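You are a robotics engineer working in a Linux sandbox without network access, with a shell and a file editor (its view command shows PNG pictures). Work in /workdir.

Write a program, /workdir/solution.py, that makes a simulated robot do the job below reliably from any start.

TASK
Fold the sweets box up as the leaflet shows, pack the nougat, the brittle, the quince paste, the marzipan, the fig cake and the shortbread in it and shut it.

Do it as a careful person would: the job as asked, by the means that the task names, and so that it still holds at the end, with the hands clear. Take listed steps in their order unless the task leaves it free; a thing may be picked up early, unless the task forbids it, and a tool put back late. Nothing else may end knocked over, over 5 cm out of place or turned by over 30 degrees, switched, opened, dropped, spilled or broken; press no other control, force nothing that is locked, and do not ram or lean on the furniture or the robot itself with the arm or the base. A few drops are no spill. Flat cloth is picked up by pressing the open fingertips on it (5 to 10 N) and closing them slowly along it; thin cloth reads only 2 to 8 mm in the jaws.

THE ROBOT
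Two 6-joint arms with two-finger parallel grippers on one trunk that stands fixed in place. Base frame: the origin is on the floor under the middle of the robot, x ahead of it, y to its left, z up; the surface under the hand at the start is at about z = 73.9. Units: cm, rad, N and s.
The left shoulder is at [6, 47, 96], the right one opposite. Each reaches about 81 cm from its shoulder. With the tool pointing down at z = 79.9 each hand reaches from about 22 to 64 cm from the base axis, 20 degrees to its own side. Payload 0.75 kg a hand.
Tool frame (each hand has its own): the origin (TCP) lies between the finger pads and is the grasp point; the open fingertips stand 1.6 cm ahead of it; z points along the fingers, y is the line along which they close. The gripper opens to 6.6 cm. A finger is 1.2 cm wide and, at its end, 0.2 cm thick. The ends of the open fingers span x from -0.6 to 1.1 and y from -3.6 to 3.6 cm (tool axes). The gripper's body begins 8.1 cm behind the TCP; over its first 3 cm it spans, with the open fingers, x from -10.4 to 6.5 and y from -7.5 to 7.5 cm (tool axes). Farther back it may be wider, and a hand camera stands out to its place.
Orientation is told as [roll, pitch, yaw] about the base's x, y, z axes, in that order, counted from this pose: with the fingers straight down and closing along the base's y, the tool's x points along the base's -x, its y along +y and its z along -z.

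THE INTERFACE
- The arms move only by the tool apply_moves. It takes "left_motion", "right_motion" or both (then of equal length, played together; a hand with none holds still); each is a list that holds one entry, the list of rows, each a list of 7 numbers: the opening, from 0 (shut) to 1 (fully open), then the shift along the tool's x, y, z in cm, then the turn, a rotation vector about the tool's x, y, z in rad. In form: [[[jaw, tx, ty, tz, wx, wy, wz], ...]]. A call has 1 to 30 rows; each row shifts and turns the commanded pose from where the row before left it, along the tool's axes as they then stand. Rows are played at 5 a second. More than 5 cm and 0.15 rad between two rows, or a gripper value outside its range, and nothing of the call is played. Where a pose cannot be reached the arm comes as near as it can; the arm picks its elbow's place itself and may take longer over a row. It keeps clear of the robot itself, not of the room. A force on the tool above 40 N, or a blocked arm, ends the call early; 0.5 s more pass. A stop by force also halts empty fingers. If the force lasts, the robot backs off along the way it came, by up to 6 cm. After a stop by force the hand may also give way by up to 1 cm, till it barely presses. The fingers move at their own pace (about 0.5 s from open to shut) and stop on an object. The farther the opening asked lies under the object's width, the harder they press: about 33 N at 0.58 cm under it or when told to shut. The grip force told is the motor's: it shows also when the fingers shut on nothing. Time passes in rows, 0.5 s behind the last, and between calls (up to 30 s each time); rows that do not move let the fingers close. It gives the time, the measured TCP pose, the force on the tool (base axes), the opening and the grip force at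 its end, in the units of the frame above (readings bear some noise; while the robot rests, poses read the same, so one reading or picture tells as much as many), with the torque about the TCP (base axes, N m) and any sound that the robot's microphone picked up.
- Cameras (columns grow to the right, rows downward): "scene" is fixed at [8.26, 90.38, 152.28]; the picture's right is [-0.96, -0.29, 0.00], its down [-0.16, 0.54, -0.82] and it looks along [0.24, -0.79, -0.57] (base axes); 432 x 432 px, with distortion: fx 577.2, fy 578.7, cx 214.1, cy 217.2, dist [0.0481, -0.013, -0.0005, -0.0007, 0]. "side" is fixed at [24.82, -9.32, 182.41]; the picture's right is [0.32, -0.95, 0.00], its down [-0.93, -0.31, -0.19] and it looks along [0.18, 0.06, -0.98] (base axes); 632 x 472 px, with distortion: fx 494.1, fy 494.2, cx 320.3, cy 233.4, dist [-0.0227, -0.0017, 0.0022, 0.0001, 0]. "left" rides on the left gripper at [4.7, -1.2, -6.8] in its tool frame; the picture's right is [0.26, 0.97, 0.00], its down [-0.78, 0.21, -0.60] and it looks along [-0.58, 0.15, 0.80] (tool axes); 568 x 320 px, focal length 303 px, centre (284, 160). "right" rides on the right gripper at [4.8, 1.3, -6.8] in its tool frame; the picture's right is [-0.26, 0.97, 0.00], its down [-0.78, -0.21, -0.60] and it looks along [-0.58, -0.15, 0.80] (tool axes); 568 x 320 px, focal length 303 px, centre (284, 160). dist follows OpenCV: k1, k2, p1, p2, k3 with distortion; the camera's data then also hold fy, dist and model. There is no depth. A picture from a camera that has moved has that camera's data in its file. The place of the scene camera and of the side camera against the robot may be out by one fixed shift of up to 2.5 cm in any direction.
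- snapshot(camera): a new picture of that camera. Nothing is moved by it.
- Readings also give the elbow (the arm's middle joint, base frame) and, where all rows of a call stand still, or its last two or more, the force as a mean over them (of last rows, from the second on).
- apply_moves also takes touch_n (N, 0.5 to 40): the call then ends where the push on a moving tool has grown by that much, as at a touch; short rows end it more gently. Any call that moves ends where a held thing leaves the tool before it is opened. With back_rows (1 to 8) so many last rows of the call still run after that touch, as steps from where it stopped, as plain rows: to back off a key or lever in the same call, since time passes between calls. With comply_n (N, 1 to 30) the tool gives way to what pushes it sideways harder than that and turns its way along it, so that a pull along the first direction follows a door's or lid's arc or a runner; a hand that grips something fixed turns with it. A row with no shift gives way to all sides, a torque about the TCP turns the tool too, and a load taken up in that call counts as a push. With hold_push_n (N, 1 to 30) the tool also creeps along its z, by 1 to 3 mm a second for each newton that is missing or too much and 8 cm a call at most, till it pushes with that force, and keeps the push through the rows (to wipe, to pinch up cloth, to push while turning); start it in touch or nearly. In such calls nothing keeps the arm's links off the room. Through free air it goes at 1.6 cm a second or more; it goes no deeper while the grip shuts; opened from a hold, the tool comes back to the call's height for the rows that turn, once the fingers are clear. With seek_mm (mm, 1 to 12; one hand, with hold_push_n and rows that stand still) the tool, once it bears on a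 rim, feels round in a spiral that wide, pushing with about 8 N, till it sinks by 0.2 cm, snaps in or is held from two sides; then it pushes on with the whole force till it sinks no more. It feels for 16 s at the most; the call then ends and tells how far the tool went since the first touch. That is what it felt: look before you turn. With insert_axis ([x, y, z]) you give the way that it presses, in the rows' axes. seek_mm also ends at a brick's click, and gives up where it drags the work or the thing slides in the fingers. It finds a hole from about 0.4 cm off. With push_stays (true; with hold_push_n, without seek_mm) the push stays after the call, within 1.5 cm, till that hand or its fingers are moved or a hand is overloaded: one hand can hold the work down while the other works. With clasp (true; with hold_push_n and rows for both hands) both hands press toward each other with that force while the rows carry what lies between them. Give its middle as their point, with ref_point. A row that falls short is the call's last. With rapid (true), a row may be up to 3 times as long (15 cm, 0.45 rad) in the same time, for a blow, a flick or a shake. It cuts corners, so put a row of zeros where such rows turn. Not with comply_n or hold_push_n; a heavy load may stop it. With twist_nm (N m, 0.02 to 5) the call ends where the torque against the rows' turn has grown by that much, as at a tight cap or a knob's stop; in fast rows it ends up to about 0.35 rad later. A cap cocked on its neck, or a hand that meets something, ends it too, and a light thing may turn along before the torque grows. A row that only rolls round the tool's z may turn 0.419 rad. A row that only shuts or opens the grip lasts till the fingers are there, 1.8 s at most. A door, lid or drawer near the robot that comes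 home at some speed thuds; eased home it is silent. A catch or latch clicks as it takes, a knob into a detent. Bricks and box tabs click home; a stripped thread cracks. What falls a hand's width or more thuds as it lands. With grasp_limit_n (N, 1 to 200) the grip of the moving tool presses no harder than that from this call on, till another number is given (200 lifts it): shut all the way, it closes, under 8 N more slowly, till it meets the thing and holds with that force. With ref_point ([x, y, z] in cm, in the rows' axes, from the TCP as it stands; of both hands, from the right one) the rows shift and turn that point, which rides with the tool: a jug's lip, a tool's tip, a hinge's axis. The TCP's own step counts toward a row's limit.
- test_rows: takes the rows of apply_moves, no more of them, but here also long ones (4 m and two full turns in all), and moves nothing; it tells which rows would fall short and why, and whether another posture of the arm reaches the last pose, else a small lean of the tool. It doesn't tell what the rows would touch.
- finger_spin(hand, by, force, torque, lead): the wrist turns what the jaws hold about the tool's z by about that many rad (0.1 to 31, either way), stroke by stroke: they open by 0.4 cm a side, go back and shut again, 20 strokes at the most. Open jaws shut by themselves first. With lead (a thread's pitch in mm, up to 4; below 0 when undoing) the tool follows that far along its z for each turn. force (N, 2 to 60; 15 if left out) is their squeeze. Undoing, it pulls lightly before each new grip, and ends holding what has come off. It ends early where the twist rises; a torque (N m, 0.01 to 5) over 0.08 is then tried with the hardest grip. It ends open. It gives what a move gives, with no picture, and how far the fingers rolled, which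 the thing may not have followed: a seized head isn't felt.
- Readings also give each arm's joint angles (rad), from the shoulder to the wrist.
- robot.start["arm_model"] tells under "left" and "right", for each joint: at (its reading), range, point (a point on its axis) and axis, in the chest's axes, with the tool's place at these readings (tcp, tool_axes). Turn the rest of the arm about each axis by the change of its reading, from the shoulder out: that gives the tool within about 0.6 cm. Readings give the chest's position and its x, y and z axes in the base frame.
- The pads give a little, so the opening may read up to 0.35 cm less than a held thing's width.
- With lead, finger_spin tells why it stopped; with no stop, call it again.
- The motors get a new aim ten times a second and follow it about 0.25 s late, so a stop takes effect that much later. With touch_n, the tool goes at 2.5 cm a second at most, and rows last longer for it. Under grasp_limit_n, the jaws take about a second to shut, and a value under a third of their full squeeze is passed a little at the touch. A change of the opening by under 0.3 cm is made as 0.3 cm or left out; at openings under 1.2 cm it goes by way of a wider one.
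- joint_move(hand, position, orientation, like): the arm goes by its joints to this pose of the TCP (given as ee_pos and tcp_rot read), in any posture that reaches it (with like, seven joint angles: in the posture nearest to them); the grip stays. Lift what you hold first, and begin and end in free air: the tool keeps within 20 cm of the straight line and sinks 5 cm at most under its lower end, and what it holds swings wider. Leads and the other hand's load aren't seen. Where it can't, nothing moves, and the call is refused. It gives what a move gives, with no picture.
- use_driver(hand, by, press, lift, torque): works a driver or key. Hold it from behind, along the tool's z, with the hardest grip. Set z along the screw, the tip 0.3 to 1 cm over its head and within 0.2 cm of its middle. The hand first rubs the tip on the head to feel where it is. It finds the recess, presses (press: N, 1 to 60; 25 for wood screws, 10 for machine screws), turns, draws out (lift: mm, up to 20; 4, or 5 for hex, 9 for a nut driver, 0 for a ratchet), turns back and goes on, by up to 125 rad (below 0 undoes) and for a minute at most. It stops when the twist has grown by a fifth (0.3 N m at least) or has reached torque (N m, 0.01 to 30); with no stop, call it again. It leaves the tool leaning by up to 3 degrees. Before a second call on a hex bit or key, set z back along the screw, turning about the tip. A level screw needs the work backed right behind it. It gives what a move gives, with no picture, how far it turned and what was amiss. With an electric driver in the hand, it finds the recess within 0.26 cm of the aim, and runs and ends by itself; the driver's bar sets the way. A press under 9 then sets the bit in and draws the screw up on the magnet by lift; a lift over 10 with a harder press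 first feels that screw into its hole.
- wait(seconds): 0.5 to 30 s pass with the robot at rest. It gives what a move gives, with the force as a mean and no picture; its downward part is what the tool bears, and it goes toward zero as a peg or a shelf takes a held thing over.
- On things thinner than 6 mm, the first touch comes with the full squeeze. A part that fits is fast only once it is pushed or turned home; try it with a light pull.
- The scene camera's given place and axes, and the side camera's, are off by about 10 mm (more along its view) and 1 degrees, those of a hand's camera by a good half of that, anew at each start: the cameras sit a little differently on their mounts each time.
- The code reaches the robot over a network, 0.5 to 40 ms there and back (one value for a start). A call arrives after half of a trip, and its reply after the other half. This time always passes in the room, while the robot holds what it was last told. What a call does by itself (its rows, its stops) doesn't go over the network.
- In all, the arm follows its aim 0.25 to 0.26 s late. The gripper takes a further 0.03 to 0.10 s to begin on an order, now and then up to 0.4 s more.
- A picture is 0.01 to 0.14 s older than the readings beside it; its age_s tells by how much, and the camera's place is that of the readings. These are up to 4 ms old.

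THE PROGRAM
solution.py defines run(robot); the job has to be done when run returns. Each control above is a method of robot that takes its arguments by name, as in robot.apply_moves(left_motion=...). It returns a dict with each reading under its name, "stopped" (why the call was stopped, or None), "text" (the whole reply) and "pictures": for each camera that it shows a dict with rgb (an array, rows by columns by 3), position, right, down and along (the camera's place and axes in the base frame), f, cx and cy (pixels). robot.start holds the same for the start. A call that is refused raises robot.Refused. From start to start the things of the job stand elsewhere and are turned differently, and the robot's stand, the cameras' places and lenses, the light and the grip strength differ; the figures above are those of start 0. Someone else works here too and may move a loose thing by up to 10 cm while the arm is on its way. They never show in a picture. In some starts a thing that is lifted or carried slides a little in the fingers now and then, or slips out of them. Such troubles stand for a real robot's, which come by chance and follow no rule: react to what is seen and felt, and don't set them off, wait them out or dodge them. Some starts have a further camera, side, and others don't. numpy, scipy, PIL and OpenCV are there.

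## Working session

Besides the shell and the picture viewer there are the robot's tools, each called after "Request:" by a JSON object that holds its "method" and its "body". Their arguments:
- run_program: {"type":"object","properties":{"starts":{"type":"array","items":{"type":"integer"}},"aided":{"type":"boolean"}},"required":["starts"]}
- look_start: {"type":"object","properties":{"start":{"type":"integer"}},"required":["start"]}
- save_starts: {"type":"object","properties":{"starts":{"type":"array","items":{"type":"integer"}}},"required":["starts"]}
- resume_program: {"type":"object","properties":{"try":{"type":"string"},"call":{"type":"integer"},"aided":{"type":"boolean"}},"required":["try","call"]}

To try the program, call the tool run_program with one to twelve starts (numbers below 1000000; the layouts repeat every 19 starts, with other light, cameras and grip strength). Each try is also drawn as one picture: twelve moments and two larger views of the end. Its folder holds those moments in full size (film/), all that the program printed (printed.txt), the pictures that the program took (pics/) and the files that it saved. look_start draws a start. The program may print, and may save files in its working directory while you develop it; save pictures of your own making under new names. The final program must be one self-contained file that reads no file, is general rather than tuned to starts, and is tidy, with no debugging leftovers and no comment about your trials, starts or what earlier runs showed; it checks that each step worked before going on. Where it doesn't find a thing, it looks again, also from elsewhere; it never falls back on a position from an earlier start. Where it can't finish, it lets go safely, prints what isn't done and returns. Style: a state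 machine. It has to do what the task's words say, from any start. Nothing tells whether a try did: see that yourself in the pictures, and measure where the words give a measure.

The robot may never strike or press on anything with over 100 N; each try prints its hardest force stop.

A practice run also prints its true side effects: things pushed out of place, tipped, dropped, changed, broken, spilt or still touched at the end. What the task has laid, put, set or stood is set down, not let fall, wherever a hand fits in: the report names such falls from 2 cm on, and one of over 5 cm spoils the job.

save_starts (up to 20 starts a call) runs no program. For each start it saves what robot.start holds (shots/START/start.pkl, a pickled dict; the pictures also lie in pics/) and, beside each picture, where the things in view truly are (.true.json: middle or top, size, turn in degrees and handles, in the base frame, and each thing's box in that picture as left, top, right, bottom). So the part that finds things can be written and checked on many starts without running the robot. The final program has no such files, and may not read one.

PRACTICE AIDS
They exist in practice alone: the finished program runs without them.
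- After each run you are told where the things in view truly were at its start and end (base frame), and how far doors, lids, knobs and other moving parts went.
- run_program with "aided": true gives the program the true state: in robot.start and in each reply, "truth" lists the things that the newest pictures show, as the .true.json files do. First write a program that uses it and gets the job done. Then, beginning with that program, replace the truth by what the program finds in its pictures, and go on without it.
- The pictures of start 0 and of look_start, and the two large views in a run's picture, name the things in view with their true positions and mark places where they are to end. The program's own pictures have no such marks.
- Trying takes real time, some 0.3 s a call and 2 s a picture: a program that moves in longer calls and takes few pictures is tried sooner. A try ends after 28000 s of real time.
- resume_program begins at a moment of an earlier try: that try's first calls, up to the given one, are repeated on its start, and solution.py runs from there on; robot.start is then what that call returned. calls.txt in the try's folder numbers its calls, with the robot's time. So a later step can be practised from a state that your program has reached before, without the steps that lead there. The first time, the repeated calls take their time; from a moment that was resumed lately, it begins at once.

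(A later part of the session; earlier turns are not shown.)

```bash
cd /workdir && wc -l src/*.py dev/*.py
```

```text
   361 src/a_motion.py
   454 src/b_vision.py
    87 src/c_grips.py
   659 src/d_job.py
    22 dev/armerr.py
    21 dev/armerr2.py
    88 dev/blankfit.py
    21 dev/camlib.py
    76 dev/core0.py
    76 dev/core1.py
    62 dev/dry.py
    28 dev/fake.py
  1561 dev/final.py
    62 dev/fingerfit.py
    78 dev/harness.py
    19 dev/ident.py
   273 dev/job.py
   118 dev/job_old.py
    18 dev/layouts.py
   275 dev/lid.py
   275 dev/lid_090.py
   165 dev/m.py
    19 dev/off.py
    42 dev/probe.py
    18 dev/servo.py
    18 dev/sheet.py
    12 dev/show.py
    46 dev/steps.py
    13 dev/stub.py
  4967 total
```

```bash
cd /workdir && cat src/a_motion.py
```

```text
"""Folds the sweets box as its leaflet shows, packs the six sweets in it and shuts it.

Lengths are in cm, forces in N and angles in degrees, except for joint angles and rotation vectors (rad).
Points are in the base frame, but with z counted from the table top. The box has axes of its own: u points away
from the robot, v from the lid towards the front wall.
"""
from collections import Counter, namedtuple
from contextlib import suppress

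import cv2
import numpy as np
from numpy.linalg import norm
from scipy.ndimage import map_coordinates
from scipy.optimize import least_squares
from scipy.spatial.transform import Rotation

UP = np.array([0.0, 0.0, 1.0])
ZERO = np.zeros(3)
TABLE = 73.9 * UP
TOOL_DOWN = np.diag([-1.0, 1.0, -1.0])
OPEN = 6.6


class Trouble(Exception):
    """A step has not worked."""


# ---------------------------------------------------------------------------------------------------- geometry

def vec(*values):
    return np.array(values, float)


def unit(v):
    return np.asarray(v, float) / norm(v)


def cos(angle):
    return np.cos(np.radians(angle))


def sin(angle):
    return np.sin(np.radians(angle))


def angle_of(x, y):
    return np.degrees(np.arctan2(y, x))


def arc(a, b, angle):
    """The direction that lies by the angle from a towards b."""
    return a * cos(angle) + b * sin(angle)


def spin(w):
    """The matrix of a rotation vector."""
    return cv2.Rodrigues(np.asarray(w, float))[0]


def turned(axis, angle):
    return spin(np.radians(angle) * np.asarray(axis, float))


def rotvec(R):
    return Rotation.from_matrix(R).as_rotvec()


def tool_axes(along, closing):
    """The orientation of a tool that points along one direction and closes as nearly as it can along another."""
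    z = unit(along)
    y = unit(closing - z * (closing @ z))
    return np.column_stack([np.cross(y, z), y, z])


def leaning(heading, lean, closing):
    """The orientation of a tool that points down and, by the lean, towards the heading."""
    return tool_axes(arc(-UP, unit(heading), lean), closing)


def flipped(R):
    return R * vec(-1, -1, 1)


# ------------------------------------------------------------------------------------------------------ motion

JOINTS = [0, 1, 3, 4, 5, 6]
TIP = vec(0.33, 0, 1.51)
BACKLASH = np.radians([0.05, 0.65, 0.35, 0.22, 0.22, 0.25])
STIFFNESS = vec(50, 300, 250, 9, 40, 10)
BODY = np.array([[x * s, y * t, z] for x, y in ((1, 2.5), (0, 7.5)) for t in (1, -1) for z in (-9.7, -12.7)
                 for s in (-10.4, 6.5)])
STAND_EDGE, STAND_TOP = 18.0, 9.1


class Arm:
    """Kinematics of one arm."""

    def __init__(self, model, chest):
        origin = np.asarray(chest) - TABLE
        self.rest = np.array(model['at'])[JOINTS]
        self.points = np.array(model['point'])[JOINTS] + origin
        self.axes = np.array([unit(a) for a in np.array(model['axis'])[JOINTS]])
        self.low, self.high = np.array(model['range'])[JOINTS].T
        self.tcp = np.array(model['tcp']) + origin
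        left, _, right = np.linalg.svd(np.array(model['tool_axes']).T)
        self.tool = left @ right
        self.shoulder = self.points[1]

    def forward(self, q):
        """The place and orientation of the TCP, and the Jacobian."""
        R, t, axes, points = np.eye(3), ZERO, [], []
        for axis, point, angle in zip(self.axes, self.points, q - self.rest):
            axes.append(R @ axis)
            points.append(R @ point + t)
            Q = spin(axis * angle)
            R, t = R @ Q, t + R @ (point - Q @ point)
        p, axes = R @ self.tcp + t, np.array(axes)
        return p, R @ self.tool, np.vstack([np.cross(axes, p - np.array(points)).T, axes.T])

    def inverse(self, p, R, q, calm=0):
        """The joints near q for a pose, and the error left. `calm` keeps a straight wrist from spinning."""
        weights, roll, brake = vec(3, 3, 3, 20, 20, 20), q[3], np.diag([0, 0, 0, calm, 0, 0])
        for _ in range(30):
            at, Q, J = self.forward(q)
            error, J = np.r_[p - at, rotvec(R @ Q.T)] * weights, J * weights[:, None]
            step = np.linalg.solve(J.T @ J + 0.3 * np.eye(6) + brake, J.T @ error + brake[3] * (roll - q[3]))
            before, q = q, np.clip(q + step * min(1, 0.5 / (np.abs(step).max() + 1e-9)), self.low, self.high)
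            if np.abs(q - before).max() < 3e-5:
                break
        allowed = (1.5 if abs(q[4]) < 0.4 else 0.3) if calm else 0
        return q, norm(error[:3]) / 3 + max(0, norm(error[3:]) - allowed)

    def guess(self, p, R):
        """Joints for a pose with the elbow up and the forearm rolled little."""
        wrist = p - 20 * R[:, 2]
        q = vec(np.arctan2(*(wrist - self.shoulder)[1::-1]), 0.4, 1.3, 0, 0, 0)
        for _ in range(12):
            at, Q, J = self.forward(q)
            J = (J[:3] + np.cross(J[3:].T, -20 * Q[:, 2]).T)[:, :3]
            step = np.linalg.solve(J.T @ J + 4 * np.eye(3), J.T @ (wrist - at + 20 * Q[:, 2]))
            q[:3] = np.clip(q[:3] + np.clip(step, -0.4, 0.4), self.low[:3], self.high[:3])
        _, Q, J = self.forward(q)
        x, y = J[3:, 3], J[3:, 4]
        frame, sense = np.column_stack([x, y, np.cross(x, y)]), np.sign(x @ J[3:, 5])
        q[3:] = Rotation.from_matrix(frame.T @ R @ Q.T @ frame).as_euler('XYX') * [1, 1, sense]
        if abs(q[3]) > 2.2:
            q[3:] = q[3] - np.pi * np.sign(q[3]), -q[4], q[5] - np.pi * np.sign(q[5])
        if abs(q[4]) < 0.1:
            q[3:] = 0, q[4] * np.cos(q[3]), (q[5] + q[3] * sense + np.pi) % (2 * np.pi) - np.pi
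        return q


class Hand:
    """Moves the point between the fingertips through waypoints.

    A waypoint is a dict; what it leaves out stays as it is. p, R: place and orientation; f, m: the force and moment
    to exert, got by aiming the soft joints beyond the pose; jaw: the opening; ramp: change the opening gradually;
    n: the least number of rows.
    """

    def __init__(self, rig, name):
        self.rig, self.name = rig, name
        self.arm = Arm(rig.robot.start['arm_model'][name], rig.reply['chest position'])
        self.offsets, self.bias = np.zeros(6), np.zeros(6)
        self.jaw = min(OPEN, self.opening())
        self.anchor()

    def reading(self, what):
        return np.array(self.rig.reply[f'{self.name}_{what}'])

    def opening(self):
        return float(self.reading('opening'))

    def force(self):
        return self.reading('force')

    def joints(self):
        R = Rotation.from_euler('xyz', self.reading('tcp_rot')).as_matrix() @ TOOL_DOWN
        return self.arm.inverse(self.reading('ee_pos') - TABLE, R, self.reading('joint angles')[JOINTS])[0]

    def pose_at(self, q):
        p, R, _ = self.arm.forward(q + self.offsets)
        return p + R @ TIP, R

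    def pose(self):
        return self.pose_at(self.joints())

    def heading(self, p):
        """The level direction from the shoulder to a point."""
        return unit((p - self.arm.shoulder) * vec(1, 1, 0))

    def anchor(self):
        """Takes the measured pose as the commanded one, as the robot does after a stop."""
        self.q = self.sent = self.joints()
        self.slack, self.f, self.m = np.zeros(6), ZERO, ZERO
        self.p, self.R = self.pose_at(self.q)

    def solve(self, p, R, q, calm=5):
        q, error = self.arm.inverse(p - R @ TIP, R, q + self.offsets, calm)
        return q - self.offsets, error

    def posture(self, p, R):
        q = self.arm.guess(p - R @ TIP, R)
        return self.solve(p, R, q - self.offsets, 5 * (abs(q[4]) < 0.1))

    def margin(self, way):
        """How easily the arm follows the poses: far from joint limits, stand and table. Below -5: not at all."""
        p, R = way[0]['p'], way[0]['R']
        (q, error), least, rolled = self.posture(p, R), 0.5, 0
        for point in way:
            turn = rotvec(R.T @ point['R'])
            for t in np.linspace(0, 1, int(norm(turn) / 0.25) + 2)[1:]:
                if error > 0.1:
                    return -10 - error
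                roll, at, Q = q[3], p + t * (point['p'] - p), R @ spin(t * turn)
                q, error = self.solve(at, Q, q)
                body = at + BODY @ Q.T
                room = min(np.maximum(body[:, 0] - STAND_EDGE, body[:, 2] - STAND_TOP).min(), body[:, 2].min())
                least = min(least, (q - self.arm.low).min(), (self.arm.high - q).min(), 0.2 * room)
                rolled += abs(q[3] - roll)
            p, R = point['p'], point['R']
        return least - 0.15 * rolled if error < 0.1 else -10 - error

    def easiest(self, way_for, options):
        """The option whose way has the best margin."""
        margins = [self.margin(way_for(option)) for option in options]
        if max(margins) < -5:
            raise Trouble(f'the {self.name} hand cannot reach')
        return options[int(np.argmax(margins))]

    def rows_to(self, q):
        (a, Ra, _), (b, Rb, _), self.sent = self.arm.forward(self.sent), self.arm.forward(q), q
        shift, turn = Ra.T @ (b - a), rotvec(Ra.T @ Rb)
        n = int(max(1, np.ceil(norm(shift) / 4.9), np.ceil(norm(turn) / 0.149)))
        jaw = np.clip(self.jaw / OPEN, 0, 1)
        return [np.r_[jaw, spin(-turn * i / n) @ shift / n, turn / n].tolist() for i in range(n)]

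    def plan(self, way):
        rows, before = [], dict(vars(self))
        for point in way:
            p, R, f = point.get('p', self.p), point.get('R', self.R), point.get('f', self.f)
            m, jaw = point.get('m', ZERO if 'f' in point else self.m), point.get('jaw', self.jaw)
            turn, first_jaw = rotvec(self.R.T @ R), self.jaw
            n = int(max(point.get('n', 1), np.ceil(norm(p - self.p) / 3 - 1e-6), np.ceil(norm(turn) / 0.14 - 1e-6)))
            for t in np.arange(1, n + 1) / n:
                Q = self.R @ spin(turn * t)
                q, error = self.solve(self.p + t * (p - self.p), Q, self.q)
                if error > 0.1:
                    q, error = self.solve(self.p + t * (p - self.p), Q, q, 0)
                if error > 0.1:
                    vars(self).update(before)
                    raise Trouble(f'the {self.name} hand cannot reach {p.round(1)}')
                self.slack, self.q = np.clip(self.slack + 4 * (q - self.q), -BACKLASH, BACKLASH), q
                self.jaw = first_jaw + t * (jaw - first_jaw) if point.get('ramp') else jaw
                force = self.f + t * (f - self.f)
                moment = self.m + t * (m - self.m) + np.cross(Q @ TIP, force) / 100
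                give = self.arm.forward(q)[2].T @ np.r_[force / 100, moment] / STIFFNESS
                rows += self.rows_to(q + self.slack + self.bias + give)
            self.p, self.R, self.f, self.m = p, R, f, m
        return rows

    def move(self, *way, **options):
        self.rig.play({self: self.plan(way)}, **options)

    def trim(self, times=2):
        """Takes out the error by which the joints have come to rest off their aim. Only in free air."""
        for _ in range(times):
            q = self.joints()
            p, R = self.pose_at(q)
            if norm(p - self.p) < 0.1 and norm(rotvec(R @ self.R.T)) < 0.007:
                return
            if norm(p - self.p) > 2.5:
                raise Trouble(f'the {self.name} hand fell short')
            error = self.q - q
            self.slack = np.where(np.abs(error) > 0.001, np.sign(error) * BACKLASH, self.slack)
            self.bias = np.clip(self.bias + 0.8 * error, -0.04, 0.04)
            self.move({})

    def jump(self, point):
        """Goes to a waypoint in free air by the joints."""
        q, error = self.posture(point['p'], point['R'])
        if error > 0.1:
            raise Trouble(f"the {self.name} hand cannot reach {point['p'].round(1)}")
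        slack = np.clip(4 * (q - self.q), -BACKLASH, BACKLASH)
        sent = q + self.bias + slack
        p, R, _ = self.arm.forward(sent)
        self.rig.call('joint_move', hand=self.name, position=(p + TABLE).tolist(), like=np.insert(sent, 2, 0).tolist(),
                      orientation=Rotation.from_matrix(R @ TOOL_DOWN).as_euler('xyz').tolist())
        self.q, self.sent, self.slack = q, sent, slack
        self.p, self.R, self.f, self.m = point['p'], point['R'], ZERO, ZERO

    def rise(self, height, jaw=None):
        jaw = self.jaw if jaw is None else jaw
        if self.p[2] < height - 1 or abs(jaw - self.jaw) > 0.1:
            self.move(dict(p=self.p + max(0, height - self.p[2]) * UP, f=ZERO, jaw=jaw), grasp_limit_n=200)

    def hover(self, point, jaw, clear):
        """Comes to rest exactly at a waypoint, by way of a clear height unless it is close by."""
        if norm(rotvec(self.R.T @ point['R'])) > 0.6 or norm((point['p'] - self.p)[:2]) > 6:
            self.rise(clear, jaw)
            self.jump(dict(point, p=point['p'] + max(0, clear - point['p'][2]) * UP))
        self.move(dict(point, jaw=jaw, f=ZERO))
        self.trim()

    def pinch(self, point, jaw, clear, run=5):
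        """Goes along the fingers onto a piece of card and grips its faces."""
        self.hover(dict(p=point['p'] - run * point['R'][:, 2], R=point['R']), jaw, clear)
        self.move(dict(p=point['p'], n=3), dict(jaw=0, n=3), grasp_limit_n=200)
        self.check_pinch()

    def check_pinch(self):
        if not 0.09 < self.opening() < 1.3:
            raise Trouble(f'the {self.name} hand does not hold the card')

    def release(self, jaw, back):
        """Opens and backs out along the fingers. Card that springs out of the grip may stop this for a moment."""
        goal = dict(p=self.p - back * self.R[:, 2], R=self.R, f=ZERO)
        for last in (False, False, True):
            try:
                return self.move(dict(jaw=jaw, n=3), goal, grasp_limit_n=200)
            except Trouble:
                if last:
                    raise


class Rig:
    """The robot's two hands and its latest reply."""

    def __init__(self, robot):
        self.robot, self.reply = robot, dict(robot.start)
        self.left, self.right = Hand(self, 'left'), Hand(self, 'right')
        self.heard = ''

    def call(self, control, **arguments):
        try:
            reply = getattr(self.robot, control)(**arguments)
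        except self.robot.Refused as refusal:
            raise Trouble(f'{control} was refused: {refusal}') from None
        self.reply.update(reply)
        self.heard += ''.join(line for line in reply['text'].splitlines() if line.startswith('heard'))
        if reply['stopped']:
            self.left.anchor()
            self.right.anchor()
            raise Trouble(f"{control} was stopped: {reply['stopped']}")
        return reply

    def play(self, rows, **options):
        for first in range(0, max(map(len, rows.values())), 30):
            motions = {f'{hand.name}_motion': [part[first:first + 30]] for hand, part in rows.items()}
            self.call('apply_moves', **motions, **options)

    def together(self, ways):
        """The hands pass their waypoints at the same moments."""
        rows = {hand: [] for hand in ways}
        for points in zip(*ways.values()):
            for hand, point in zip(rows, points):
                rows[hand] += hand.plan([point])
            count = max(map(len, rows.values()))
            for hand, part in rows.items():
                part += [[hand.jaw / OPEN] + [0.0] * 6] * (count - len(part))
        self.play(rows)
```

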